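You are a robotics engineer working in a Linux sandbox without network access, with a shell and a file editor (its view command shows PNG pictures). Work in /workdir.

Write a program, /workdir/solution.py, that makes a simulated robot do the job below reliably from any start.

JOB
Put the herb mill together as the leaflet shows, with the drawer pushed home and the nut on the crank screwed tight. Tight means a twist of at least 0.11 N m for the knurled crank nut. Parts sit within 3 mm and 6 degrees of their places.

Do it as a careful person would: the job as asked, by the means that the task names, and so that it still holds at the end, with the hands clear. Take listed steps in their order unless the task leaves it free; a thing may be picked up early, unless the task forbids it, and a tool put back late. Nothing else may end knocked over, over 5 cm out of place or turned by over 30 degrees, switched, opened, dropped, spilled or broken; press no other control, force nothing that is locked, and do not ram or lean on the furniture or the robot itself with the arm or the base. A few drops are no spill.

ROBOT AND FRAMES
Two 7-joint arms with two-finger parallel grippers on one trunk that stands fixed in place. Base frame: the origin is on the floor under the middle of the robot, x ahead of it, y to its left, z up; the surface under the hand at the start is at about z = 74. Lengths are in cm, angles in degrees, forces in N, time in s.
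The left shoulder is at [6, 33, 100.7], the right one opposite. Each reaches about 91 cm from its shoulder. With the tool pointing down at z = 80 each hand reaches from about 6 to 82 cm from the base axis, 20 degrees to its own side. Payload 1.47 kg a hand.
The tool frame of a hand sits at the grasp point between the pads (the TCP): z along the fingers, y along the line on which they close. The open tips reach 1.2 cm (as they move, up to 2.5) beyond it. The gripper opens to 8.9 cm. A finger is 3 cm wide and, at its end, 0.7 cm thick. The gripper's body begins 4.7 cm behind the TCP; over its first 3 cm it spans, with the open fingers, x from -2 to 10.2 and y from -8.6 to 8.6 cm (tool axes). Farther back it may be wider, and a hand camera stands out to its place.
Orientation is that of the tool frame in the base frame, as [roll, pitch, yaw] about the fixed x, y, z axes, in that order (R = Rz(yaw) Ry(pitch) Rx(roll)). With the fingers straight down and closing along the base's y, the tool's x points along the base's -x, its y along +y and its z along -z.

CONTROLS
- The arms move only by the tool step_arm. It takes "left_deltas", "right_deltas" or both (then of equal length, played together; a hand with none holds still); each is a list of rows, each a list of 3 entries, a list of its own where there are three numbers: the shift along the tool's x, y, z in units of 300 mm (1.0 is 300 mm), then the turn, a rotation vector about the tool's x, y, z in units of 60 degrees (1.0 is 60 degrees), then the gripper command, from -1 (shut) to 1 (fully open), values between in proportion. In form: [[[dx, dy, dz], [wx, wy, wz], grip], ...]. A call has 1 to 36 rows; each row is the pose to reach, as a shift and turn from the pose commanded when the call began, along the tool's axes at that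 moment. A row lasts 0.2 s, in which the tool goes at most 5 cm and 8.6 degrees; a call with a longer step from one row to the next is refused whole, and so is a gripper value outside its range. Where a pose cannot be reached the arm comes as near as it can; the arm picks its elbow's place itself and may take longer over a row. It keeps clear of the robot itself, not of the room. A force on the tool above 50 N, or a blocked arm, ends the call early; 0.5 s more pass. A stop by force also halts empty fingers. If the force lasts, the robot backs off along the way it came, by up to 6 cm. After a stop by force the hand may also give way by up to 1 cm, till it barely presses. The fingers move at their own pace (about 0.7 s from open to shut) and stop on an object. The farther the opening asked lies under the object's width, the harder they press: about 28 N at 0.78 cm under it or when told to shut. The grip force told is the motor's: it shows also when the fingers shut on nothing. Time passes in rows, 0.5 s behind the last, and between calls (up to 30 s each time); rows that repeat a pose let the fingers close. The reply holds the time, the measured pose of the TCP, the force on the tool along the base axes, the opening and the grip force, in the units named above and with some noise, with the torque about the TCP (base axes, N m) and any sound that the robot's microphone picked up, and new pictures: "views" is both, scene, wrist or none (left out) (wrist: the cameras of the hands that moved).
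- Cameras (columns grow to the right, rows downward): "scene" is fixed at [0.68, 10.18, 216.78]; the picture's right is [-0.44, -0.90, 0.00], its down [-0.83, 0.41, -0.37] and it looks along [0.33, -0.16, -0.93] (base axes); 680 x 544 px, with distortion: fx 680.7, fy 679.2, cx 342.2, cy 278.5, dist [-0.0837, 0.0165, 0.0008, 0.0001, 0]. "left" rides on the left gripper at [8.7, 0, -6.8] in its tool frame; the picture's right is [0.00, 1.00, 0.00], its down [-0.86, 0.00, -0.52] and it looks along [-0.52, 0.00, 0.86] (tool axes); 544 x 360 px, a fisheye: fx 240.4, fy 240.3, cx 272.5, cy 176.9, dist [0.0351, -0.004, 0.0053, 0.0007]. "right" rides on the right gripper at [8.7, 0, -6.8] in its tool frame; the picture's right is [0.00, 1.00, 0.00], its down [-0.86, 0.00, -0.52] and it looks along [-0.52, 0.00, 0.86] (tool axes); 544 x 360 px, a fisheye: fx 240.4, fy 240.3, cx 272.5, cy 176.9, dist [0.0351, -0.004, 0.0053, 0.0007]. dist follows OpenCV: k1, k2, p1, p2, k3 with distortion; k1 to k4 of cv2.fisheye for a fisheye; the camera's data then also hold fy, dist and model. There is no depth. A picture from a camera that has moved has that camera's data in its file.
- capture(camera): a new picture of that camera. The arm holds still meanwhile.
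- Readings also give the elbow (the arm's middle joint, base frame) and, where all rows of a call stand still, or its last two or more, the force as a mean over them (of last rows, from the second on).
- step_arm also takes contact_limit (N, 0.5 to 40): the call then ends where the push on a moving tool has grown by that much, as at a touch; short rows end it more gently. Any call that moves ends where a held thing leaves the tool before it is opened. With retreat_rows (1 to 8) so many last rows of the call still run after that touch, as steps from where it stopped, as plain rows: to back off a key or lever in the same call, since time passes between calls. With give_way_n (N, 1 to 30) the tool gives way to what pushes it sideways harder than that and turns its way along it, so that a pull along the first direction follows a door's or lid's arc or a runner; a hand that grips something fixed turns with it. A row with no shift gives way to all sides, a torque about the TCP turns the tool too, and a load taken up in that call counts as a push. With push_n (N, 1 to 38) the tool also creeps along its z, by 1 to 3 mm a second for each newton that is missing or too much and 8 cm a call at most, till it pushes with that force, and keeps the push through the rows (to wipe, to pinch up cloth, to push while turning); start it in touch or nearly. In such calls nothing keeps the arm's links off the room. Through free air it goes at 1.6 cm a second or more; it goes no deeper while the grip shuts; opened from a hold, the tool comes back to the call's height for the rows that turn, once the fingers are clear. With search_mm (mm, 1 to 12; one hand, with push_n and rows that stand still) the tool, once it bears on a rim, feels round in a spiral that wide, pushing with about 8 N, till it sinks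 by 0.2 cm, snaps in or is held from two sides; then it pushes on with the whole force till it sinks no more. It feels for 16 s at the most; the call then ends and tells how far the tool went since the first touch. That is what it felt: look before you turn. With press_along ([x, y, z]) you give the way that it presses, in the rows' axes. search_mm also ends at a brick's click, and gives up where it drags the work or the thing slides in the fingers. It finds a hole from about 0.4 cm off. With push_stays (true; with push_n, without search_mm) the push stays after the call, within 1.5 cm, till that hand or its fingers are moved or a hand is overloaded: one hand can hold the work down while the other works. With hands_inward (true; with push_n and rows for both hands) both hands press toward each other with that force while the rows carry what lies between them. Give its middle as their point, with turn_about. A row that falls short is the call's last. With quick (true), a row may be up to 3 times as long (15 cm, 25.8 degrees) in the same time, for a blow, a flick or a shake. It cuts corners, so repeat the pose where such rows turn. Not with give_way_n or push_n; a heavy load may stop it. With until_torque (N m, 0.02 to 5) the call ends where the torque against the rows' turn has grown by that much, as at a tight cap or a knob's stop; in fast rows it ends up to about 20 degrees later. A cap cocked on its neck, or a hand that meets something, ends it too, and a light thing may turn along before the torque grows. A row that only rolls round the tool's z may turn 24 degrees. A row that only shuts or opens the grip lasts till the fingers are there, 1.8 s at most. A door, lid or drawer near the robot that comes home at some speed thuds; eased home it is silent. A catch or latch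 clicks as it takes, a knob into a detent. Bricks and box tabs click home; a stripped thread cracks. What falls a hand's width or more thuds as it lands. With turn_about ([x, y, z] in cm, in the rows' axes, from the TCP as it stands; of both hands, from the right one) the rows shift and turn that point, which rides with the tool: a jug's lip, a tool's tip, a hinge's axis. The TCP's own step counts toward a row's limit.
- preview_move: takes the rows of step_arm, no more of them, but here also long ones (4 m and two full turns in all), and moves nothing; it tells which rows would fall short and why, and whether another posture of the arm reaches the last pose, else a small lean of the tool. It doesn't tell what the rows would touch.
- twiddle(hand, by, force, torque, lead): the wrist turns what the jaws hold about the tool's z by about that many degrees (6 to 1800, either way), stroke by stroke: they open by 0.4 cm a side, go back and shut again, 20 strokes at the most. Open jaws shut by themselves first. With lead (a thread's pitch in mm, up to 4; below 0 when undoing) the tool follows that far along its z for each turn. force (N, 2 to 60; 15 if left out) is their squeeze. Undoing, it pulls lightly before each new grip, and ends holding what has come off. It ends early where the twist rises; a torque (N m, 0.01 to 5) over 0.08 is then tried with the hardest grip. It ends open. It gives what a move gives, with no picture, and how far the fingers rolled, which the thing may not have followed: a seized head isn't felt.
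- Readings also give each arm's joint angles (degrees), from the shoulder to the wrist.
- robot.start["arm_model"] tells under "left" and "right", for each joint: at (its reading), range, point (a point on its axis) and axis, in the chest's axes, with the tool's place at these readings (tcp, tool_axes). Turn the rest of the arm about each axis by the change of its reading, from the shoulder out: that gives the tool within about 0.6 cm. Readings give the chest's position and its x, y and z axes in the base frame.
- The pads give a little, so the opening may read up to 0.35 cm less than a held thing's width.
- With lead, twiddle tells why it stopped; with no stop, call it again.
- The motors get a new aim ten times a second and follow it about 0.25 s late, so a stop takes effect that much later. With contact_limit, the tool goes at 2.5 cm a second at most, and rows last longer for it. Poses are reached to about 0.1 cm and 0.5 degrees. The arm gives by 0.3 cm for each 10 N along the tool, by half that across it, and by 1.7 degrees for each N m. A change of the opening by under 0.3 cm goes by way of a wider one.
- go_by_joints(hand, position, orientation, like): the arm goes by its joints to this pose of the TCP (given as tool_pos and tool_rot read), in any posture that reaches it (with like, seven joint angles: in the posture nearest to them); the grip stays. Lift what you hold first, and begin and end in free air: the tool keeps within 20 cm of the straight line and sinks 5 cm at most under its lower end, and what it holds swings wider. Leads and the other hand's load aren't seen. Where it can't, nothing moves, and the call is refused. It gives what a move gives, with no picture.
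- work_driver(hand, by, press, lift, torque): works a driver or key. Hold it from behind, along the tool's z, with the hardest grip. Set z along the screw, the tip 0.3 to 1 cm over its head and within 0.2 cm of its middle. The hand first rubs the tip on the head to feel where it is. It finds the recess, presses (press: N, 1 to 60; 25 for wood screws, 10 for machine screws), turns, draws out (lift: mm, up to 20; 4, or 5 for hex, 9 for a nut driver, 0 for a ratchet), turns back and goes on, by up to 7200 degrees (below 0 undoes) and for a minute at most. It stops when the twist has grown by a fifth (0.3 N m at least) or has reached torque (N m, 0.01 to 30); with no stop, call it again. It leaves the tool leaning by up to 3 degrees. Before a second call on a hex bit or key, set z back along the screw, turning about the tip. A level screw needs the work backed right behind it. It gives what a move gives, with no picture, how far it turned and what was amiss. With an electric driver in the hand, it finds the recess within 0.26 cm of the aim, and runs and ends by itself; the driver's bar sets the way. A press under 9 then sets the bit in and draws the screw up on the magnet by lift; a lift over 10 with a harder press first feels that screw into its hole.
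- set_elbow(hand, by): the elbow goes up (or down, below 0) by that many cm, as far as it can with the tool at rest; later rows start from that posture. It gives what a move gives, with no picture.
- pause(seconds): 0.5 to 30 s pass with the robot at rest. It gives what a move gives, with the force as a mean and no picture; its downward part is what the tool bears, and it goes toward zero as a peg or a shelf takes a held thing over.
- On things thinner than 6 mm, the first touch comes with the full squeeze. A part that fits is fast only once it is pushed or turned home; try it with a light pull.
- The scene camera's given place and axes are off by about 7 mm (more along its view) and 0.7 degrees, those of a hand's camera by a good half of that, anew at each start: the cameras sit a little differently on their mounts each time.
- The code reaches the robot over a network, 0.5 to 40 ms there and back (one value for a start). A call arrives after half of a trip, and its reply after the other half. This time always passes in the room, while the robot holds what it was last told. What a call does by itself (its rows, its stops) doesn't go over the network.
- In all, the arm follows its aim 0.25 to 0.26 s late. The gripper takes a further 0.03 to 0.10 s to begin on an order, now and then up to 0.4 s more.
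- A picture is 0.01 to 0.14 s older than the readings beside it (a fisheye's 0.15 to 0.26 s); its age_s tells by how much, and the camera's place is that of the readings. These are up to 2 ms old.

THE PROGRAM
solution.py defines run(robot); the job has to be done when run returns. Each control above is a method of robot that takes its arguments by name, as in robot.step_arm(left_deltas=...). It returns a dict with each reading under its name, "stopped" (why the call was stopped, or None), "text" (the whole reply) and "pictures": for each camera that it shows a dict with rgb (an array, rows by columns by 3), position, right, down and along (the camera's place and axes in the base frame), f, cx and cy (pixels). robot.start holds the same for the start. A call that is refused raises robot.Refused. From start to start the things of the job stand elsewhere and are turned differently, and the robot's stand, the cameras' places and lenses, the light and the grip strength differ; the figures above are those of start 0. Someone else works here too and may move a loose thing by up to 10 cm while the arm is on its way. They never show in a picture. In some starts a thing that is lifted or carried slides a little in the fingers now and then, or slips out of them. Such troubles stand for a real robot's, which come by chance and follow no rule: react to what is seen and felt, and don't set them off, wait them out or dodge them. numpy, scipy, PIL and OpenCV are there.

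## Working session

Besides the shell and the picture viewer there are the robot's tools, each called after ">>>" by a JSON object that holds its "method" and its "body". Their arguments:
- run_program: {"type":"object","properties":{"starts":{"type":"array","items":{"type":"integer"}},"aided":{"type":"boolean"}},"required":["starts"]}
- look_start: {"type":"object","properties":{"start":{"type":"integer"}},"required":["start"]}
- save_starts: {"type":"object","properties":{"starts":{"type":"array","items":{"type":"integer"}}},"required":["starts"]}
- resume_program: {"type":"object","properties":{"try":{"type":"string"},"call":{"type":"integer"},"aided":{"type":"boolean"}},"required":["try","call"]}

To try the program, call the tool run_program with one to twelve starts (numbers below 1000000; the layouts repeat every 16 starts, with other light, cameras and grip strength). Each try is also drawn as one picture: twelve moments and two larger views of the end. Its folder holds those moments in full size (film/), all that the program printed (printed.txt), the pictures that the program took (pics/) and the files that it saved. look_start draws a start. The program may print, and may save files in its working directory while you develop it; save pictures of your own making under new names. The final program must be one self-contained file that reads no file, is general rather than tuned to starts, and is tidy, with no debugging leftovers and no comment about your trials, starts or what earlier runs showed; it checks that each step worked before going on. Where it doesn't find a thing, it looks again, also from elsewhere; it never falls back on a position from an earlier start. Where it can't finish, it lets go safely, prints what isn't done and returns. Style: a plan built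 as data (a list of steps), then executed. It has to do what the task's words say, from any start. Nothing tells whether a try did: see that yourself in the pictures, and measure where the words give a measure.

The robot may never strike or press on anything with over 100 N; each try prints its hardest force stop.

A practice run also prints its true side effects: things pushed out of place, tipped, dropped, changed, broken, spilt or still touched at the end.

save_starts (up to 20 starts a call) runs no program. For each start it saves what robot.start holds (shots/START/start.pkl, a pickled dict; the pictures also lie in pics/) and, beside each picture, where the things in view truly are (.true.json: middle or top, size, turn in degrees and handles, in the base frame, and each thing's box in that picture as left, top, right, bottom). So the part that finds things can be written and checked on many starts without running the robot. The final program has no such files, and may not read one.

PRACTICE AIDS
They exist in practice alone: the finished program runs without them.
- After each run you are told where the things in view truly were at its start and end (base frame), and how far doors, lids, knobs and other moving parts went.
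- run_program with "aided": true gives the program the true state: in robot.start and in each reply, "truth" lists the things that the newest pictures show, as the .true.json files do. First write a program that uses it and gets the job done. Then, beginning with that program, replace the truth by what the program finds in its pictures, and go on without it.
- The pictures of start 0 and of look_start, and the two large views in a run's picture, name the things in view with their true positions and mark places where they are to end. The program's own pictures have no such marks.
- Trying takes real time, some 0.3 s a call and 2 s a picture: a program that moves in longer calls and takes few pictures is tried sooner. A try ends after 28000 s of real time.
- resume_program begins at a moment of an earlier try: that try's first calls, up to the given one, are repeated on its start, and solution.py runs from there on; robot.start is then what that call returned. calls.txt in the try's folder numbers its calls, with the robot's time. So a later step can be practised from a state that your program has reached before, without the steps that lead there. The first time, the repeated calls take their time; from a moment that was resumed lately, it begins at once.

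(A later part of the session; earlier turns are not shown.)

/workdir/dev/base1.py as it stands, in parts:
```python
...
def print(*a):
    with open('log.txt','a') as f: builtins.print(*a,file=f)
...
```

```bash
cd /workdir && cat dev/fit0.py && cat dev/exp5.py && cat dev/m6.py
```

```text
import numpy as np, cv2, pickle
from scipy.spatial.transform import Rotation as Rot
from scipy.optimize import least_squares
import geo
np.set_printoptions(precision=3,suppress=True,linewidth=170)
def Rz(a): return Rot.from_euler('z', a, degrees=True).as_matrix()
NOM=np.array([[0,1,0],[-0.8558,0,-0.5173],[-0.5173,0,0.8558]]); NOMP=np.array([8.68,0,-6.76])
def cam(c,m,usetool=False):
    A=geo.axes(c); p=np.array(c['position'])
    if usetool: t,R=c['tool']; A=NOM@R.T; p=t+R@NOMP
    A2=Rot.from_rotvec(np.radians(m[3:])).as_matrix()@A
    d=dict(c); d['position']=p+A.T@m[:3]; d['right'],d['down'],d['along']=A2
    return d
class Lathe:
    def __init__(s,outer,inner=(),at=(0,0,0),R=np.eye(3),gap=0):
        s.o=np.array(outer,float); s.i=np.array(inner,float).reshape(-1,2); s.at=np.array(at,float); s.R=R; s.gap=gap
    def inside(s,P,m=0.03):
        Q=(P-s.at)@s.R; r=np.hypot(Q[...,0],Q[...,1]); z=Q[...,2]
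        k=(z>s.o[0,1]+m)&(z<s.o[-1,1]-m)&(r<np.interp(z,s.o[:,1],s.o[:,0])-m)
        if len(s.i): k&=r>np.interp(z,s.i[:,1],s.i[:,0],0-1,0-1)+m
        if s.gap: k&=np.abs(Q[...,1])>s.gap+m
        return k
    def edges(s,eye,n=None):
        P=[];T=[]
        for r,z in np.vstack([s.o,s.i]):
            a=(np.arange(40)+.5)/40*2*np.pi; 
            if s.gap: a=a[np.abs(np.sin(a))>0.2]
            P.append(np.c_[r*np.cos(a),r*np.sin(a),a*0+z]); T.append(np.c_[-np.sin(a),np.cos(a),a*0])
        e=(eye-s.at)@s.R
        for (r0,z0),(r1,z1) in zip(s.o[:-1],s.o[1:]):
            k=(r1-r0)/(z1-z0+1e-9); c=np.clip((r0+k*(e[2]-z0))/np.hypot(e[0],e[1]),-1,1); t=(np.arange(10)+.5)[:,None]/10
            for sg in (1,-1):
                a=np.arctan2(e[1],e[0])+sg*np.arccos(c); A=np.array([r0*np.cos(a),r0*np.sin(a),z0]); B=np.array([r1*np.cos(a),r1*np.sin(a),z1])
                P.append(A+t*(B-A)); T.append(np.tile((B-A)/np.linalg.norm(B-A)*(abs(c)<1)*(z1-z0>0.25),(10,1)))
        return np.vstack(P)@s.R.T+s.at,np.vstack(T)@s.R.T
class Box:
    def __init__(s,x,y,z,n=12):
        f=lambda v:(-v,v) if np.isscalar(v) else v
        s.lo,s.hi=np.array([f(x),f(y),f(z)],float).T; s.n=n
    def inside(s,P,m=0.03): return np.all((P>s.lo+m)&(P<s.hi-m),-1)
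    def edges(s,eye):
        P=[];T=[]
        for a in range(3):
            n=s.n if a<2 else 6
            t=(np.arange(n)+.5)/n
            for u in (s.lo,s.hi):
                for v in (s.lo,s.hi):
                    p=np.zeros((n,3)); p[:,a]=s.lo[a]+t*(s.hi-s.lo)[a]; p[:,(a+1)%3]=u[(a+1)%3]; p[:,(a+2)%3]=v[(a+2)%3]
                    P.append(p); T.append(np.tile(np.eye(3)[a],(n,1)))
        return np.vstack(P),np.vstack(T)
def edges(model,eye):
    E=[s.edges(eye) for s in model]; return np.vstack([e[0] for e in E]),np.vstack([e[1] for e in E])
STEPS=np.r_[0.12:6:0.12,6:16:0.4]
def visible(model,P,eye):
    d=eye-P; d/=np.linalg.norm(d,axis=1,keepdims=True); Q=P[:,None]+d[:,None]*STEPS[:,None]
    hid=np.zeros(len(P),bool)
    for s in model: hid|=s.inside(Q).any(1)
    return ~hid
def tip(w): return float(np.interp(w,[0.35,1.46,3,4.5,6,7.46,8.89],[2.48,2.54,2.5,2.35,2.1,1.74,1.24]))
def fingers(w): return [Box(1.7,tuple(sorted((s*(w/2-0.1),s*(w/2+1.3)))),(-6,tip(w)+0.15)) for s in (1,-1)]
def sample(c,model,p,R):
    eye=(c['position']-p)@R; P,T=edges(model,eye); ok=visible(model,P,eye)&(np.linalg.norm(T,axis=1)>0.5)
    W=P@R.T+p
    if 'tool' in c:
        tp,tR=c['tool']; ok&=visible(fingers(c['width']),(W-tp)@tR,(c['position']-tp)@tR)
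    u=geo.project(c,W); t=geo.project(c,W+0.01*T@R.T)-u; L=np.linalg.norm(t,axis=1)+1e-9
    ok&=(u[:,0]>8)&(u[:,0]<c['rgb'].shape[1]-8)&(u[:,1]>8)&(u[:,1]<c['rgb'].shape[0]-(40 if 'tool' in c else 8))&(L>0.02)
    t/=L[:,None]
    return np.where(ok)[0],u[ok],np.c_[-t[:,1],t[:,0]][ok]
def search(c,u,n,L):
    if 'f32' not in c: c['f32']=cv2.GaussianBlur(c['rgb'].astype(np.float32),(0,0),0.6)
    s=np.arange(-L-1,L+1.01,0.5); t=np.c_[n[:,1],-n[:,0]]; pr=0
    for k in (-1,0,1):
        q=(u[:,None]+n[:,None]*s[:,None]+k*t[:,None]).astype(np.float32); pr=pr+cv2.remap(c['f32'],q[...,0],q[...,1],cv2.INTER_CUBIC)/3
    d=np.linalg.norm(pr[:,2:]-pr[:,:-2],axis=2); s=s[1:-1]
    g=d/(pr.mean((1,2))[:,None]+25)
    pk=(d[:,1:-1]>=d[:,2:])&(d[:,1:-1]>d[:,:-2])
    sc=np.minimum(g[:,1:-1],0.25)**0.7*np.exp(-0.5*(s[1:-1]/(0.6*L))**2)*pk
    i=sc.argmax(1)+1; r=np.arange(len(u)); a,b,cc=d[r,i-1],d[r,i],d[r,i+1]
    off=s[i]+0.25*(a-cc)/np.minimum(a-2*b+cc,-1e-6)
    w=np.clip((g[r,i]-0.04)/0.12,0,1)*(sc.max(1)>0)
    return np.where(w>0,off,0),w
def fit(shots,build,x0,Ls=(8,5,3,2,2),prior=None,verbose=True):
    """build(x,shot)->(camera,model,p,R)"""
    x=np.array(x0,float); x0=x.copy()
    for L in Ls:
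        M=[]
        for s in shots:
            c,model,p,R=build(x,s); i,u,n=sample(c,model,p,R)
            if not len(i): continue
            off,w=search(c,u,n,L); k=w>0; M.append((s,i[k],(u+n*off[:,None])[k],n[k],w[k]))
        def res(x):
            out=[]
            for s,i,tg,n,w in M:
                c,model,p,R=build(x,s); P=edges(model,(c['position']-p)@R)[0][i]
                out.append(((geo.project(c,P@R.T+p)-tg)*n).sum(1)*w)
            return np.concatenate(out)
        for _ in range(2):
            r=res(x); J=np.array([(res(x+1e-3*e)-r)/1e-3 for e in np.eye(len(x))]).T; dx=np.zeros(len(x))
            for _ in range(6):
                W=1/(1+((r+J@dx)/(0.2*L))**2); lam=np.ones(len(x))*0.5 if prior is None else 0.3/np.array(prior)**2
                H=J.T@(J*W[:,None])+np.diag(lam); dx=np.linalg.solve(H,-J.T@(W*r)-lam*(x-x0))
            x=x+dx
    r=res(x)
    if verbose: print('n',len(r),'median|r|',np.median(np.abs(r)).round(3),'rms',np.sqrt(np.mean(np.minimum(r*r,1))).round(3))
    return x
def overlay(c,model,p,R,size=400,draw=True,gamma=0.7):
    i,u,n=sample(c,model,p,R)
    if not len(i): return cv2.resize(c['rgb'],(size,size))
    lo,hi=u.min(0),u.max(0); ctr=np.round((lo+hi)/2); r=int((hi-lo).max()/2+8); k=size/(2*r+1)
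    im=cv2.resize(cv2.getRectSubPix(c['rgb'],(2*r+1,2*r+1),tuple(map(float,ctr))),(size,size),interpolation=cv2.INTER_CUBIC)
    im=(255*(im/255.)**gamma).astype(np.uint8)
    if draw:
        for q in (u-ctr+r+0.5)*k-0.5: cv2.circle(im,(int(round(q[0]*8)),int(round(q[1]*8))),8,(0,255,0),-1,cv2.LINE_AA,3)
    return im
def rectify(c,o,ex,ey,xr,yr,res=0.025,gamma=0.7):
    X,Y=np.meshgrid(np.arange(xr[0],xr[1],res),np.arange(yr[1],yr[0],-res))
    u=geo.project(c,o+X[...,None]*ex+Y[...,None]*ey).astype(np.float32)
    im=(255*(cv2.remap(c['rgb'],u[...,0],u[...,1],cv2.INTER_CUBIC)/255.)**gamma).astype(np.uint8)
    for x in range(int(np.ceil(xr[0])),int(xr[1])+1):
        for y in range(int(np.ceil(yr[0])),int(yr[1])+1): cv2.circle(im,(int(round((x-xr[0])/res)),int(round((yr[1]-y)/res))),2 if x and y else 3,(0,255,0),-1)
    return im
def run(robot):
    b=Bot(robot); T=b.truth
    PARK={'left':([32,36,104],down(-60)),'right':([30,-38,104],down(60))}
    for h in SH: b.move(h,*PARK[h])
    b.shot('scene')
    C=np.array(T[BODY]['centre']); C[2]=74; Y=T[BODY]['yaw']; RB=Rz(Y)
    def foot(n): t=T[n]; return np.array([*t['centre'][:2],t['foot_top_z'][0]]),Rz(t['yaw'])
    def pick(h,n,local,yaw,w,tilt=0,zs=92):
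        o,R=foot(n); p=o+R@np.array(local); Q=down(yaw,tilt)
        b.travel(h,p+[0,0,4],Q,w=w,zs=zs); b.move(h,p,step=1.5,hold=1)
        b.move(h,w=0); b.say(h,'shut '+n); mp,mR=b.pose(h)
        return R.T@(mp-o),R.T@mR
    def check(h,n): b.shot(h,n+' placed'); b.tr(n,BODY)
    def put(h,n,g,o,R,up,w,zs):
        p=o+R@g[0]; Q=R@g[1]
        b.travel(h,p+[0,0,up],Q,zs=zs); b.settle(h); b.say(h,'over '+n); b.shot(h,n+' over'); b.tr(n)
        b.move(h,p-[0,0,0.5],step=0.4,contact_limit=5); b.say(h,'down'); print('   left to go',b.pose(h)[0]-p)
        b.shot(h,n+' down'); b.tr(n)
        if w:
            b.move(h,w=w); b.by(h,[0,0,up+2]); check(h,n)
    h='left'
    g=pick(h,DRAWER,[0,-1.2,1.5+2.15],T[DRAWER]['yaw']-90,8)
    o=C+RB@[0,-5.2-6.1-1,2.3]; p=o+RB@g[0]
    b.travel(h,p,RB@g[1],zs=91); b.settle(h); b.shot(h,'drawer before'); b.tr(DRAWER)
    b.by(h,RB@[0,6.2,0],step=0.4,contact_limit=5); b.say(h,'in'); b.shot(h,'drawer in'); b.tr(DRAWER)
    b.move(h,w=7); b.by(h,[0,0,5]); b.shot(h,'drawer free'); b.tr(DRAWER)
    p=C+RB@[0,-14.6,3.4+2.5]; b.move(h,p+[0,0,5],w=0.3); b.move(h,p); b.move(h,C+RB@[0,-9,5.9],step=0.4,contact_limit=6); b.say(h,'home'); print(RB.T@(b.pose(h)[0]-C))
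    b.by(h,RB@[0,-1,0]); b.by(h,[0,0,10]); check(h,DRAWER)
    g=pick(h,RING,[0,0,0.9+2.35],T[RING]['yaw'],7)
    put(h,RING,g,C+[0,0,9],Rz(Y),1.5,6,93)
    g=pick(h,SPINDLE,[0,0,9+2.5],T[SPINDLE]['yaw']+90,3,zs=96)
    put(h,SPINDLE,g,C+[0,0,7],Rz(Y),5,3,101)
    g=pick(h,HOPPER,[0,0,3.2+2.1],-25,8,zs=101)
    put(h,HOPPER,g,C+[0,0,10.2],Rz(T[HOPPER]['yaw']),3,7.5,102)
    b.travel(h,*PARK[h],zs=102); h='right'
    g=pick(h,COVER,[0,0,1.3+2.5],20,5)
    put(h,COVER,g,C+[0,0,15.35],Rz(T[COVER]['yaw']),5.2,4,100)
    for a,t in ((45,31),(-30,0),(100,-15)):
        p,R=b.aim(h,C+[0,0,19],15,a,t); b.move(h,p,R,w=8.9,hold=1); b.shot(h,'top')
    for a,t in ((45,31),(-30,0),(120,0)):
        p,R=b.aim(h,T[CRANK]['centre'],17,a,t); b.travel(h,p,R,zs=102 if a==45 else 80); b.shot(h,CRANK)
    g=pick(h,CRANK,[-3.85,0,0.15+2.53],T[CRANK]['yaw']+180,4,zs=84)
    print('spindle yaw',T[SPINDLE]['yaw'],Y)
    put(h,CRANK,g,C+[0,0,17.75],Rz(Y+wrap(T[SPINDLE]['yaw']-Y,90)),2.8,3.5,100)
    b.save()
    a=azim(h,T[NUT]['centre'])
    g=pick(h,NUT,[0,0,0.5+2.5],a,5,tilt=0,zs=102)
    put(h,NUT,g,C+[0,0,18.6],Rz(T[NUT]['yaw']),2,0,101)
    b.save()
    for i in range(2):
        rep=b.note(b.r.twiddle(hand=h,by=720,force=15,torque=0.15,lead=1.25)); b.say(h,'twiddle'); b.shot(h,'tw'); b.tr(NUT,CRANK,SPINDLE)
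    b.cmd[h]=b.pose(h); b.by(h,[0,0,6],w=8); b.shot(h,'end'); b.tr(NUT,CRANK,SPINDLE,COVER,HOPPER,RING,DRAWER)
    b.save()
from fit0 import *; from mont import mont,crop
import fit0
def body(d=None): return [Box(6.6,6.6,(0,1.2)),Box(5.17,5.17,(1.2,7)),Box(5.45,5.45,(7,9.0),24),Lathe([(.55,9.0)])]
A=pickle.load(open(f'../runs/006_start3/shots.pkl','rb')); cal=pickle.load(open('cal3.pkl','rb'))
ims=[]
# fingers
keep=fit0.fingers; fit0.fingers=lambda w:[]
def fing(w,d): return [Box(d[0],tuple(sorted((s*(w/2+d[1]),s*(w/2+d[2])))),(-2.2+tip(w),tip(w)+d[3])) for s in (1,-1)]
for hand in ('left','right'):
    S=[s for s in A if s['cam']==hand and s['width']>8.8 and s['tag'].split()[-1] not in('side','side2','under')][5:14]
    b=lambda x,s:(cam(s,cal[hand][:6],True),fing(s['width'],x),s['tool'][0],s['tool'][1])
    x=fit(S,b,[1.55,0,.7,0],(4,3,2),prior=[.2]*4); print(hand,x)
    c,m,p,R=b(x,S[3]); ims.append(overlay(c,m[:1],p,R,gamma=.5))
fit0.fingers=keep
# crank
B=pickle.load(open(f'../runs/007_start8/shots.pkl','rb')); t=B[0]['truth']['herb mill body']
def crank(d):
    h=d[0]; g=d[1]
    return [Box((-h,h),(g,h),(0,d[2]),5),Box((-h,h),(-h,-g),(0,d[2]),5),Box((-h,-g),g,(0,d[2]),5),Box((g,h),g,(0,d[2]),5),Box((h,d[3]),d[4],(0,d[5])),Lathe([(d[7],d[5]),(1.2,d[8]),(1.2,d[9]),(d[10],3.8)],at=(d[6],0,0))]
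S=[s for s in B if s['cam']=='right' and s['tag'] in('mill crank','top','hopper cover placed','hopper cover over')]
tc=B[20]['truth']['mill crank']
def b(x,s):
    s=s.copy()
    if s.get('k'): return cam(s,x[:6],True),crank(x[14:]),x[10:13],Rz(x[13])
    return cam(s,x[:6],True),body(),x[6:9],Rz(x[9])
S2=S+[dict(s,k=1) for s in S if s['tag']=='mill crank']
D=[1.1,.47,.7,8.0,.6,.4,7.3,1.0,1.0,3.3,.8]
x=np.r_[np.zeros(6),t['centre'][:2],74,t['yaw'],np.array([*tc['centre'][:2],74])-Rz(tc['yaw'])[:,0]*3.7,tc['yaw'],D]
x=fit(S2,b,x,(12,8,5,3),prior=[.5]*6+[.1,.1,.05,.5]*2+[.001]*len(D)); x=fit(S2,b,x,(4,3,2,2),prior=[.5]*6+[.1,.1,.05,.5]*2+[.1]*len(D))
print(x[:6],x[6:10],x[10:14],tc,x[14:],D,sep='\n')
ims+=[overlay(*b(x,s)) for s in S2[-3:-1]]
mR=x[:6]
c=cam(B[19],mR,True); o=np.array([42.55,10.3,81.0]); d=o-c['position']; d[2]=0; d/=np.linalg.norm(d)
ims.append(rectify(c,o+[0,0,10],np.cross(d,[0,0,1]),np.array([0,0,1.]),(-2,2),(-.5,3.5),.01))
# left: drawer at the mouth
S=[s for s in B if s['cam']=='left' and s['tag'] in('ring burr over','ring burr placed','burr spindle placed','brass hopper placed','burr spindle over','powder drawer placed','drawer free')]
b=lambda x,s:(cam(s,x[:6],True),body(),x[6:9],Rz(x[9]))
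y=fit(S,b,np.r_[np.zeros(6),x[6:10]],(14,10,6,4,3,2),prior=[.5]*6+[.01,.01,.01,.1]); print(y)
R=Rz(y[9])
for i in (2,3): ims.append(rectify(cam(B[i],y[:6],True),y[6:9]-R[:,1]*5.2,R[:,0],R[:,2],(-4,4),(1,9),.02))
x3=cal['left']; R=Rz(x3[9]); c=[s for s in A if s['tag']=='herb mill body' and s['cam']=='left']
x=pickle.load(open('cal2.pkl','rb'))['004_start12','left',True]; S=pickle.load(open(f'../runs/004_start12/shots.pkl','rb'))
x=fit(S[7:14],b,x[:10],(5,3,2,2),prior=[.5]*6+[1,1,.02,1]); R=Rz(x[9]); print(x)
ims.append(rectify(cam(S[12],x[:6],True),x[6:9]-R[:,1]*5.2,R[:,0],R[:,2],(-4,4),(0,8),.02,.5))
mont(ims,4,'/tmp/a.png')
```

View /tmp/a.png

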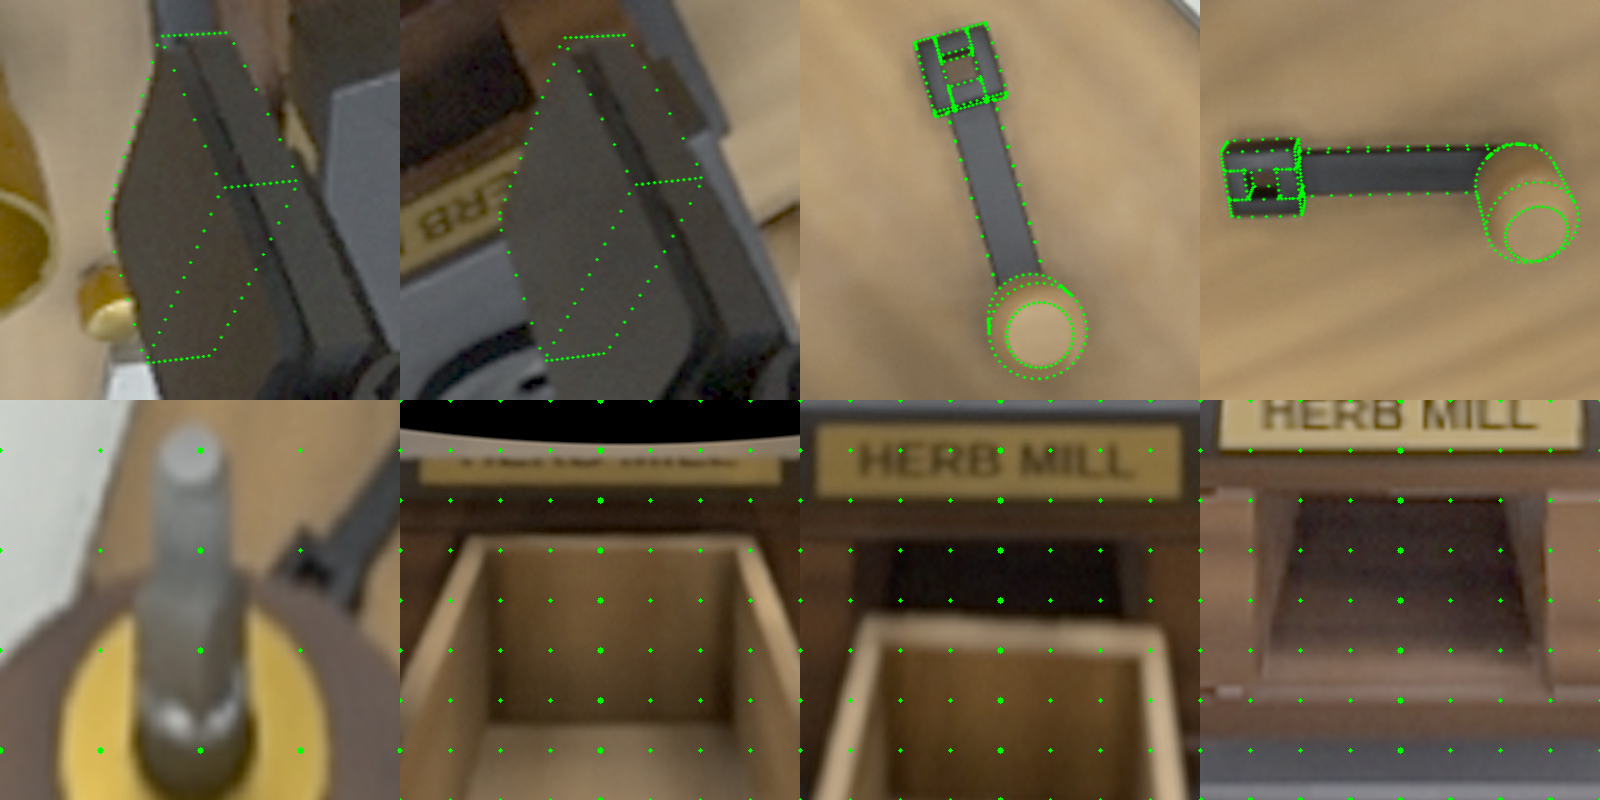

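```bash
cd /workdir && cat runs/007_start8/log.txt | cut -c1-260 | head -80; ls runs/007_start8; cat shots/8/pics/*scene*.true.json 2>/dev/null | head -c 2500; ls shots/8 shots/8/pics
```

```text
shut powder drawer: t=17.9 p=[62.56 49.42 78.47] e=[ 0.06 -0.24  0.02] rot=[-180.0, -0.1, -178.1] F=[-0.8, 0.2, 0.1] T=[-0.03, 0.01, 0.0] w=5.59 gf=27.4 []
   truth powder drawer [31.2, 14.7, 78.6] -112.0 0 [76.3, 80.8]
in: t=35.3 p=[31.07 14.76 79.99] e=[0. 0. 0.] rot=[-179.8, -0.2, 157.9] F=[-1.0, 1.1, 0.4] T=[-0.02, 0.06, 0.02] w=5.59 gf=27.6 ['stopped in row 5 (left hand): the force on the tool changed by as much as was asked']
   truth powder drawer [32.1, 14.3, 78.5] -112.0 0 [76.3, 80.7]
   truth powder drawer [31.8, 14.7, 76.7] -115.0 8 [73.7, 79.8]
home: t=40.0 p=[29.23 15.41 80.94] e=[0. 0. 0.] rot=[-179.8, -0.1, 157.9] F=[-1.3, 1.2, 2.5] T=[0.05, 0.05, 0.01] w=0.25 gf=0.2 ['stopped in row 2 (left hand): the force on the tool changed by as much as was asked']
[  0.27 -14.31   6.94]
   truth powder drawer [31.7, 14.5, 76.7] -113.0 8 [73.7, 79.7]
   truth herb mill body [42.6, 10.3, 78.8] -112.0 0 [74.0, 83.7]
shut ring burr: t=50.3 p=[59.94 17.66 77.2 ] e=[ 0.14  0.16 -0.05] rot=[179.8, -0.2, -35.1] F=[0.1, 0.5, 0.0] T=[-0.01, -0.01, -0.01] w=0.01 gf=22.1 []
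over ring burr: t=57.8 p=[42.86 10.14 87.74] e=[ 0.07 -0.06  0.04] rot=[-179.7, -0.2, -111.9] F=[0.1, 0.7, 0.6] T=[-0.01, 0.0, 0.02] w=0.01 gf=22.6 []
   truth ring burr [51.6, 23.4, 75.1] -36.0 0 [74.0, 76.2]
down: t=59.4 p=[42.9  10.25 85.78] e=[0.11 0.05 0.08] rot=[-179.8, -0.2, -111.8] F=[0.5, 0.8, -0.6] T=[0.01, -0.01, -0.03] w=0.01 gf=22.6 []
   left to go [ 0.11  0.05 -0.42]
   truth ring burr [51.6, 23.4, 75.1] -36.0 0 [74.0, 76.2]
   truth ring burr [51.6, 23.4, 75.1] -36.0 0 [74.0, 76.2]
   truth herb mill body [42.6, 10.3, 78.8] -112.0 0 [74.0, 83.7]
shut burr spindle: t=68.5 p=[68.58 34.44 86.55] e=[-0.22  0.04  0.05] rot=[179.9, -0.1, 2.1] F=[-0.1, -0.4, -0.2] T=[0.01, 0.02, 0.01] w=1.19 gf=27.9 []
over burr spindle: t=75.2 p=[42.46 10.42 97.63] e=[ 0.04 -0.01  0.08] rot=[179.5, 0.1, -22.2] F=[-0.1, 0.4, -0.9] T=[0.01, -0.04, 0.01] w=1.19 gf=28.4 []
   truth burr spindle [42.6, 10.3, 92.5] -113.0 1 [86.1, 99.0]
down: t=78.9 p=[42.35 10.34 92.55] e=[0. 0. 0.] rot=[179.6, 0.0, -22.2] F=[0.7, 1.0, -0.2] T=[0.04, -0.12, -0.02] w=1.19 gf=28.3 ['stopped in row 14 (left hand): the force on the tool changed by as much as was asked']
   left to go [-0.07 -0.09  0.  ]
   truth burr spindle [42.5, 10.3, 87.5] -113.0 0 [81.0, 93.9]
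   truth burr spindle [42.6, 10.3, 87.5] -113.0 0 [81.0, 93.9]
   truth herb mill body [42.6, 10.3, 78.8] -112.0 0 [74.0, 83.7]
shut brass hopper: t=87.0 p=[66.07  5.81 79.34] e=[-0.03  0.11  0.04] rot=[179.9, 0.2, -25.1] F=[-0.4, 0.1, -1.1] T=[0.05, 0.0, -0.05] w=5.97 gf=28.2 []
over brass hopper: t=94.2 p=[42.57 10.48 92.51] e=[ 0.    0.07 -0.03] rot=[179.9, 0.3, -24.2] F=[0.0, 1.6, -0.8] T=[-0.01, 0.0, 0.0] w=5.97 gf=27.6 []
   truth brass hopper [42.6, 10.4, 89.9] -74.0 0 [87.1, 92.7]
down: t=96.6 p=[42.56 10.5  89.25] e=[-0.01  0.09  0.21] rot=[179.9, 0.1, -24.2] F=[-0.4, 0.0, 2.0] T=[-0.02, 0.02, -0.01] w=5.97 gf=27.8 []
   left to go [-0.01  0.09 -0.29]
   truth brass hopper [42.6, 10.5, 86.7] -74.0 0 [83.9, 89.5]
   truth brass hopper [42.7, 10.4, 86.5] -73.0 0 [83.7, 89.3]
   truth herb mill body [42.6, 10.3, 78.8] -112.0 0 [74.0, 83.7]
shut hopper cover: t=106.7 p=[ 56.76 -26.42  78.58] e=[ 0.16  0.08 -0.02] rot=[179.9, 0.3, 19.9] F=[-0.5, 0.9, -0.3] T=[0.0, 0.0, -0.01] w=2.58 gf=28.5 []
over hopper cover: t=113.9 p=[42.66 10.33 98.37] e=[-0.1  -0.05  0.04] rot=[179.5, 0.5, 19.9] F=[0.1, 0.2, -0.6] T=[-0.02, -0.03, -0.04] w=2.58 gf=27.3 []
   truth hopper cover [42.5, 10.3, 95.8] -46.0 0 [94.6, 97.1]
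down: t=117.5 p=[42.7  10.39 92.57] e=[-0.06  0.01 -0.06] rot=[179.5, 0.5, 19.9] F=[0.0, 0.2, -0.7] T=[-0.08, -0.02, 0.02] w=2.58 gf=28.2 []
   left to go [-0.06  0.01 -0.56]
   truth hopper cover [42.5, 10.3, 90.0] -46.0 0 [88.8, 91.3]
   truth hopper cover [42.5, 10.3, 89.9] -45.0 0 [88.7, 91.1]
   truth herb mill body [42.6, 10.3, 78.8] -112.0 0 [74.0, 83.7]
shut mill crank: t=146.8 p=[42.83 -7.2  76.85] e=[-0.24 -0.17  0.17] rot=[-179.9, 0.5, 60.8] F=[-0.6, 0.7, 0.8] T=[-0.05, 0.03, 0.0] w=2.2 gf=28.1 []
spindle yaw -112.0 -112.0
over mill crank: t=153.4 p=[43.82 13.62 97.45] e=[-0.01 -0.05  0.05] rot=[-179.8, 0.2, 67.8] F=[-0.1, -0.5, -2.1] T=[0.04, -0.01, -0.01] w=2.2 gf=28.5 []
   truth mill crank [42.5, 10.3, 96.5] -112.0 0 [94.6, 98.4]
down: t=155.0 p=[43.89 13.58 96.72] e=[0. 0. 0.] rot=[-179.8, 0.2, 67.8] F=[0.1, -0.4, -0.2] T=[-0.01, 0.01, -0.02] w=2.2 gf=28.0 ['stopped in row 5 (right hand): the force on the tool changed by as much as was asked']
   left to go [ 0.06 -0.09  2.12]
   truth mill crank [42.5, 10.3, 95.8] -112.0 0 [93.9, 97.7]
   truth mill crank [33.8, -7.4, 75.2] 70.0 90 [73.9, 76.4]
   truth herb mill body [42.6, 10.3, 78.8] -112.0 0 [74.0, 83.7]
   !! ['right hand out of reach, approached as far as the arm can: row 8 (row 8: the arm is stretched; short by 3.7 cm and 5.0 degrees)']
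   !! ['right hand out of reach, approached as far as the arm can: row 19 (row 19: the arm is stretched; short by 0.8 cm and 0.0 degrees)']
shut knurled crank nut: t=164.8 p=[73.58 -6.83 78.27] e=[0.11 0.01 0.33] rot=[179.8, 0.0, 36.1] F=[0.3, 0.4, 5.0] T=[-0.01, -0.02, -0.03] w=0.01 gf=22.0 []
   !! ['right hand out of reach, approached as far as the arm can: row 2 (row 2: the arm is stretched; short by 2.0 cm and 0.0 degrees)', 'stopped in row 3 (right hand): the held thing left the tool; the commanded pose is now the measured one']
over knurled crank nut: t=165.8 p=[73.74 -6.74 81.7 ] e=[0. 0. 0.] rot=[179.5, -0.9, 36.0] F=[0.6, 0.6, 4.2] T=[-0.04, 0.12, -0.04] w=0.01 gf=19.4 ['right hand out of reach, approached as far as the arm can: row 2 (row 2: the arm is stretched; short by 2.0 cm 
   truth knurled crank nut [73.8, -6.7, 74.9] -72.0 0 [74.0, 75.8]
down: t=186.7 p=[43.32  9.62 95.33] e=[0. 0. 0.] rot=[179.5, 0.1, 35.8] F=[1.9, -1.2, 0.7] T=[-0.01, 0.02, 0.01] w=0.01 gf=18.7 ['stopped in row 24 (right hand): the force on the tool changed by as much as was asked']
   left to go [ 1.14 -0.72 -1.54]
   truth knurled crank nut [73.8, -6.7, 74.9] -72.0 0 [74.0, 75.8]
twiddle: t=188.9 p=[43.4   9.6  95.25] e=[ 0.08 -0.02 -0.08] rot=[179.6, 0.2, 35.8] F=[0.2, -0.1, -0.7] T=[-0.01, -0.01, 0.01] w=0.01 gf=18.6 ['fingers rolled: 0.0', 'strokes: 0', 'stopped: the jaws are shut, and hold nothing']
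   truth knurled crank nut [73.8, -6.7, 74.9] -72.0 0 [74.0, 75.8]
   truth mill crank [33.8, -7.4, 75.2] 70.0 90 [73.9, 76.4]
   truth burr spindle [42.5, 10.6, 87.5] -110.0 3 [81.0, 94.1]
twiddle: t=191.0 p=[43.41  9.59 95.25] e=[ 0.09 -0.03 -0.08] rot=[179.6, 0.2, 35.8] F=[0.7, -1.5, -0.7] T=[-0.05, -0.01, 0.01] w=0.01 gf=18.7 ['fingers rolled: 0.0', 'strokes: 0', 'stopped: the jaws are shut, and hold nothing']
   truth knurled crank nut [73.8, -6.7, 74.9] -72.0 0 [74.0, 75.8]
   truth mill crank [33.8, -7.4, 75.2] 70.0 90 [73.9, 76.4]
   truth burr spindle [42.5, 10.6, 87.5] -110.0 3 [81.0, 94.1]
   truth knurled crank nut [73.8, -6.7, 74.9] -72.0 0 [74.0, 75.8]
   truth mill crank [33.8, -7.4, 75.2] 70.0 90 [73.9, 76.4]
   truth burr spindle [42.5, 10.5, 87.5] -107.0 2 [81.0, 94.0]
   truth hopper cover [42.5, 10.6, 89.9] -44.0 0 [88.7, 91.2]
   truth brass hopper [42.4, 10.6, 86.5] -73.0 0 [83.7, 89.3]
   truth ring burr [51.6, 23.4, 75.1] -36.0 0 [74.0, 76.2]
   truth powder drawer [31.7, 14.5, 76.7] -113.0 8 [73.7, 79.7]
calls.txt
film
film.png
log.txt
pics
printed.txt
shots.pkl
solution.py
times.txt
{"time_s": 0.0, "things": [{"name": "herb mill body", "centre": [42.6, 10.3, 78.8], "size": [13.2, 13.2, 9.7], "yaw": -112.0, "tilt": 0, "foot_top_z": [74.0, 83.7], "box": [323, 287, 397, 363]}, {"name": "powder drawer", "centre": [63.7, 49.7, 77.0], "size": [7.2, 12.2, 4.4], "yaw": -88.0, "tilt": 0, "foot_top_z": [74.8, 79.2], "box": [150, 226, 188, 277]}, {"name": "ring burr", "centre": [59.8, 17.5, 75.1], "size": [5.7, 4.5, 2.2], "yaw": -35.0, "tilt": 0, "foot_top_z": [74.0, 76.2], "box": [306, 244, 326, 267]}, {"name": "burr spindle", "centre": [68.8, 34.4, 81.4], "size": [2.9, 2.9, 12.9], "yaw": -88.0, "tilt": 0, "foot_top_z": [75.0, 87.9], "box": [225, 206, 241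, 230]}, {"name": "brass hopper", "centre": [66.1, 5.7, 76.8], "size": [5.9, 5.9, 5.6], "yaw": -76.0, "tilt": 0, "foot_top_z": [74.0, 79.6], "box": [351, 201, 379, 233]}, {"name": "hopper cover", "centre": [56.6, -26.5, 76.0], "size": [5.9, 5.9, 2.4], "yaw": -46.0, "tilt": 0, "foot_top_z": [74.8, 77.2]}, {"name": "mill crank", "centre": [41.2, -10.4, 75.9], "size": [9.6, 2.4, 3.8], "yaw": -119.0, "tilt": 0, "foot_top_z": [74.0, 77.8], "box": [433, 307, 479, 329]}, {"name": "knurled crank nut", "centre": [74.0, -6.9, 74.9], "size": [2.8, 2.8, 1.8], "yaw": -76.0, "tilt": 0, "foot_top_z": [74.0, 75.8], "box": [407, 174, 420, 188]}, {"name": "crank board", "centre": [59.1, -16.8, 74.5], "size": [27.0, 20.0, 1.1], "yaw": -90.0, "tilt": 0, "foot_top_z": [74.0, 75.1], "box": [401, 187, 520, 289]}, {"name": "burr board", "centre": [64.0, 42.2, 75.5], "size": [27.0, 20.0, 3.0], "yaw": -88.0, "tilt": 0, "foot_top_z": [74.0, 77.0], "box": [138, 200, 267, 297]}]}shots/8:
pics
start.pkl

shots/8/pics:
000_left.json
000_left.png
000_left.true.json
000_right.json
000_right.png
000_right.true.json
000_scene.json
000_scene.png
000_scene.true.json
```

View /workdir/runs/007_start8/film.png

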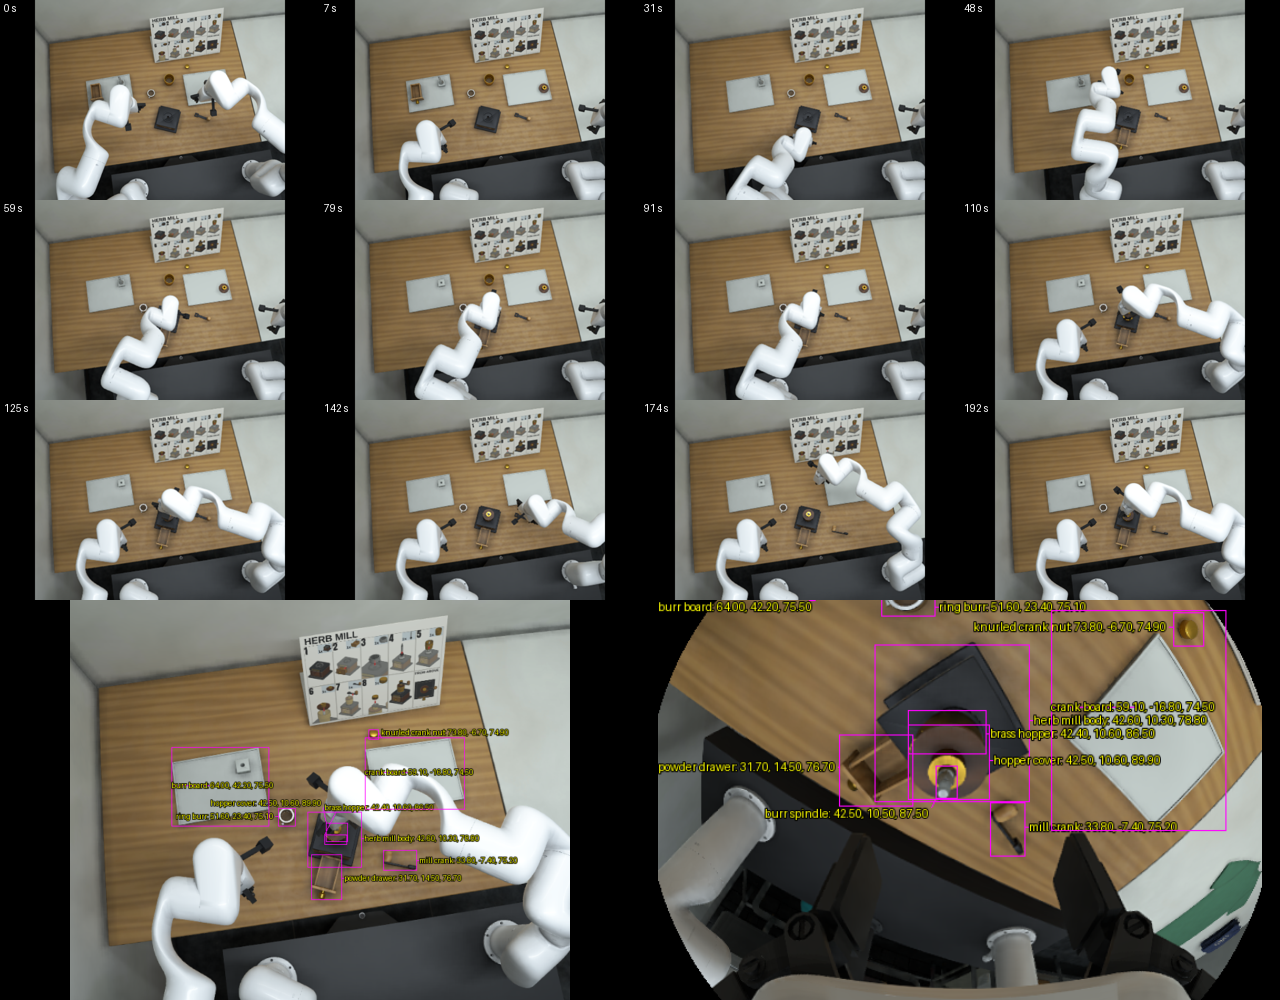

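```bash
cd /workdir && cat > dev/lay.py <<'E'
import json,glob,pickle,numpy as np
SH={'left':np.array([6,33.]),'right':np.array([6,-33.])}
def layout(s):
    T={}
    for f in glob.glob(f'/workdir/shots/{s}/pics/*.true.json'):
        for t in json.load(open(f))['things']: T[t['name']]=t
    return T
if __name__=='__main__':
  for s in range(16):
    T=layout(s); out=f'{s:2d} '
    for n,k in (('herb mill body','B'),('powder drawer','D'),('ring burr','R'),('burr spindle','S'),('brass hopper','H'),('hopper cover','C'),('mill crank','K'),('knurled crank nut','N')):
        t=T.get(n)
        if not t: out+=f'{k}:?  '; continue
        c=np.array(t['centre'][:2]); out+=f"{k}({c[0]:.0f},{c[1]:.0f},{t['yaw']:.0f}{'/t%d'%t['tilt'] if t['tilt'] else ''}|L{np.linalg.norm(c-SH['left']):.0f} R{np.linalg.norm(c-SH['right']):.0f}) "
    print(out)
E
python3 dev/lay.py; python3 -c "
import pickle
s=pickle.load(open('shots/0/start.pkl','rb')); print(s.keys()); print(s['arm_model']); print({k:(v if k!='rgb' else v.shape) for k,v in s['pictures']['left'].items()}); print(s['text'])"
```

```text
 0 B(58,-2,71|L63 R61) D(62,30,-90|L56 R84) R(37,8,-85|L39 R51) S(67,14,-90|L64 R77) H(57,-16,-14|L71 R54) C(46,-18,97|L65 R42) K(40,-39,28|L80 R35) N(57,-33,138|L83 R51) 
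 1 B(70,-1,-131|L72 R71) D(65,31,-89|L59 R87) R(76,27,-9/t16|L71 R93) S(70,16,-89|L66 R80) H(54,-15,-85|L68 R51) C(78,-32,82|L97 R72) K(77,-21,91|L89 R72) N(72,-45,132|L103 R67) 
 2 B(60,0,82|L64 R64) D(53,38,-84|L47 R85) R(70,20,121|L66 R84) S(59,23,-84|L54 R77) H(63,-32,-40|L86 R57) C(69,-15,143|L79 R66) K(48,6,95|L50 R57) N(37,-31,-117|L71 R31) 
 3 B(58,-1,-86|L63 R61) D(68,31,-72|L62 R89) R(44,8,-7|L45 R56) S(68,20,-102|L63 R81) H(46,-4,35|L54 R49) C(53,-39,-113|L86 R48) K(73,3,97|L73 R76) N(51,-14,-33|L65 R49) 
 4 B(59,-4,-68|L64 R60) D(72,2,-180|L73 R75) R(43,-13,-1|L59 R42) S(68,21,-65|L63 R82) H(65,-19,62|L79 R61) C(43,-28,77|L71 R37) K(39,-49,32|L89 R37) N(66,-48,-65|L101 R62) 
 5 B(61,15,-101|L58 R73) D(70,51,-93|L66 R105) R(74,9,103|L73 R80) S(73,35,-93|L67 R96) H(68,-15,-77|L79 R65) C(72,0,-5|L73 R74) K(44,-1,-5|L51 R50) N(71,-29,-85|L90 R65) 
 6 B(54,-3,51|L60 R56) D(59,34,-92|L53 R85) R(71,22,-69/t17|L66 R85) S(64,18,-92|L59 R77) H(68,5,71|L68 R73) C(63,-29,179|L84 R57) K(44,-30,-47|L73 R38) N(62,-37,74|L90 R56) 
 7 B(73,17,-11|L69 R84) D(66,54,164|L63 R105) R(54,16,104|L51 R69) S(66,37,-107|L60 R92) H(67,-19,-33|L80 R63) C(79,4,15|L78 R81) K(61,-1,-107|L65 R64) N(73,-10,174|L80 R71) 
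 8 B(43,10,-112|L43 R57) D(64,50,-88|L60 R101) R(60,18,-35|L56 R74) S(69,34,-88|L63 R92) H(66,6,-76|L66 R71) C(57,-26,-46|L78 R51) K(41,-10,-119|L56 R42) N(74,-7,-76|L79 R73) 
 9 B(66,-7,-58|L72 R65) D(58,32,-152|L52 R83) R(48,-6,21|L57 R50) S(64,18,-75|L60 R77) H(46,-52,-20|L94 R44) C(67,-39,-98|L94 R61) K(61,-24,140|L79 R56) N(43,-27,20|L70 R38) 
10 B(58,16,-4|L55 R72) D(61,49,148|L57 R98) R(60,34,-68|L54 R87) S(68,34,-88|L62 R91) H(62,3,2|L64 R66) C(66,-8,25|L72 R65) K(47,-34,157|L79 R41) N(36,-19,-151|L60 R33) 
11 B(67,-8,-110|L74 R66) D(56,31,-135|L51 R82) R(49,9,0/t18|L49 R60) S(63,17,-82|L59 R76) H(40,-22,-85|L64 R36) C(63,-38,-6|L91 R57) K(36,-31,7|L71 R30) N(56,-37,-126|L86 R50) 
12 B(45,-0,-58|L51 R51) D(61,34,-155|L55 R87) R(75,13,1|L72 R83) S(63,18,-90|L59 R77) H(41,-16,-106|L60 R39) C(67,-51,-153|L104 R63) K(65,-20,167|L79 R60) N(74,-40,-44|L100 R69) 
13 B(71,14,-151|L68 R80) D(65,54,-105|L63 R105) R(64,33,-42/t7|L58 R88) S(74,38,-88|L68 R98) H(82,-18,-78|L91 R78) C(67,-18,-152|L80 R63) K(52,13,23|L50 R65) N(52,-9,-27|L63 R52) 
14 B(71,15,68|L67 R81) D(51,19,10|L47 R69) R(80,29,-150|L74 R97) S(69,33,-90|L63 R91) H(60,-12,-50|L70 R58) C(77,-23,166/t6|L90 R71) K(55,6,-24|L56 R63) N(57,-25,-148|L77 R51) 
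15 B(55,20,-165|L51 R72) D(60,54,70|L58 R102) R(69,15,-72|L65 R79) S(61,40,-100|L56 R92) H(40,-20,153|L63 R36) C(67,-24,-12|L84 R62) K(58,-19,-36|L73 R53) N(60,6,-132|L61 R67) 
dict_keys(['stopped', 'text', 'time', 'left_tool_pos', 'left_tool_rot', 'left_ft_force', 'left_ft_torque', 'left_grip_width', 'left_gripper_force', 'left_joint angles', 'left_elbow', 'right_tool_pos', 'right_tool_rot', 'right_ft_force', 'right_ft_torque', 'right_grip_width', 'right_gripper_force', 'right_joint angles', 'right_elbow', 'chest position', 'chest axes', 'pictures', 'arm_model'])
{'left': {'at': [27.91, -1.56, 4.7, 107.24, 0.13, 74.32, -147.39], 'range': [[-175.0, 175.0], [-116.0, 118.0], [-175.0, 175.0], [-3.0, 181.0], [-175.0, 175.0], [-95.0, 178.0], [-175.0, 175.0]], 'point': [[6.0, 33.0, 0.0], [6.0, 33.0, 0.0], [5.3, 33.37, 29.29], [9.72, 30.54, 29.43], [39.26, 11.64, 27.63], [39.26, 11.64, 27.63], [45.66, 7.55, 17.93]], 'axis': [[0.0, 0.0, -1.0], [0.4682, 0.8836, 0.0], [0.024, -0.0127, -0.9996], [0.539, 0.8423, 0.0022], [-0.8113, 0.5184, 0.2703], [0.5385, 0.8426, 0.0001], [0.0, -0.0001, 1.0]], 'slides': [False, False, False, False, False, False, False], 'tcp': [45.66, 7.55, 2.95], 'tool_axes': [[-1.0, -0.0004, 0.0], [-0.0004, 1.0, 0.0001], [0.0, 0.0001, -1.0]]}, 'right': {'at': [74.61, -50.46, -38.11, 121.29, -28.97, 100.74, -137.92], 'range': [[-175.0, 175.0], [-116.0, 118.0], [-175.0, 175.0], [-3.0, 181.0], [-175.0, 175.0], [-95.0, 178.0], [-175.0, 175.0]], 'point': [[6.0, -33.0, 0.0], [6.0, -33.0, 0.0], [0.0, -54.79, 18.65], [3.83, -53.11, 21.84], [30.35, -34.18, 34.93], [30.35, -34.18, 34.93], [35.99, -29.07, 25.24]], 'axis': [[0.0, 0.0, 1.0], [-0.9642, 0.2653, 0.0], [-0.2046, -0.7436, 0.6366], [-0.6544, 0.5876, 0.476], [0.7283, 0.659, 0.1879], [-0.671, 0.7415, 0.0003], [0.001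, 0.0014, -1.0]], 'slides': [False, False, False, False, False, False, False], 'tcp': [36.01, -29.05, 10.26], 'tool_axes': [[-1.0, -0.001, -0.001], [-0.001, 1.0, 0.0014], [0.001, 0.0014, -1.0]]}}
{'position': array([ 36.96,   7.47, 110.42]), 'right': array([-5.0e-04,  1.0e+00,  1.3e-03]), 'down': array([ 8.562e-01, -2.000e-04,  5.166e-01]), 'along': array([ 0.5166,  0.0013, -0.8562]), 'f': 240.4, 'cx': 272.5, 'cy': 176.9, 'fy': 240.3, 'dist': array([ 0.0351, -0.004 ,  0.0053,  0.0007]), 'model': 'fisheye', 'age_s': 0.205, 'rgb': (360, 544, 3)}
time: 0.0
left_tool_pos: [45.66, 7.61, 103.64]
left_tool_rot: [180.0, 0.0, 180.0]
left_ft_force: [0.4, 0.0, 0.0]
left_ft_torque: [-0.01, 0.02, 0.02]
left_grip_width: 8.9
left_gripper_force: 0.1
left_joint angles: [27.9, -1.6, 4.7, 107.2, 0.1, 74.3, -147.4]
left_elbow: [9.48, 30.67, 130.27]
right_tool_pos: [36.01, -29.03, 110.95]
right_tool_rot: [179.9, 0.1, -179.9]
right_ft_force: [-0.3, 0.5, -0.1]
right_ft_torque: [0.0, -0.02, 0.0]
right_grip_width: 8.87
right_gripper_force: 0.1
right_joint angles: [74.6, -50.5, -38.1, 121.3, -29.0, 100.7, -137.9]
right_elbow: [3.94, -53.24, 122.6]
chest position: [-0.0, 0.01, 100.7]
chest axes: [[1.0, 0.0004, 0.0], [-0.0004, 1.0, 0.0], [0.0, 0.0, 1.0]]
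```

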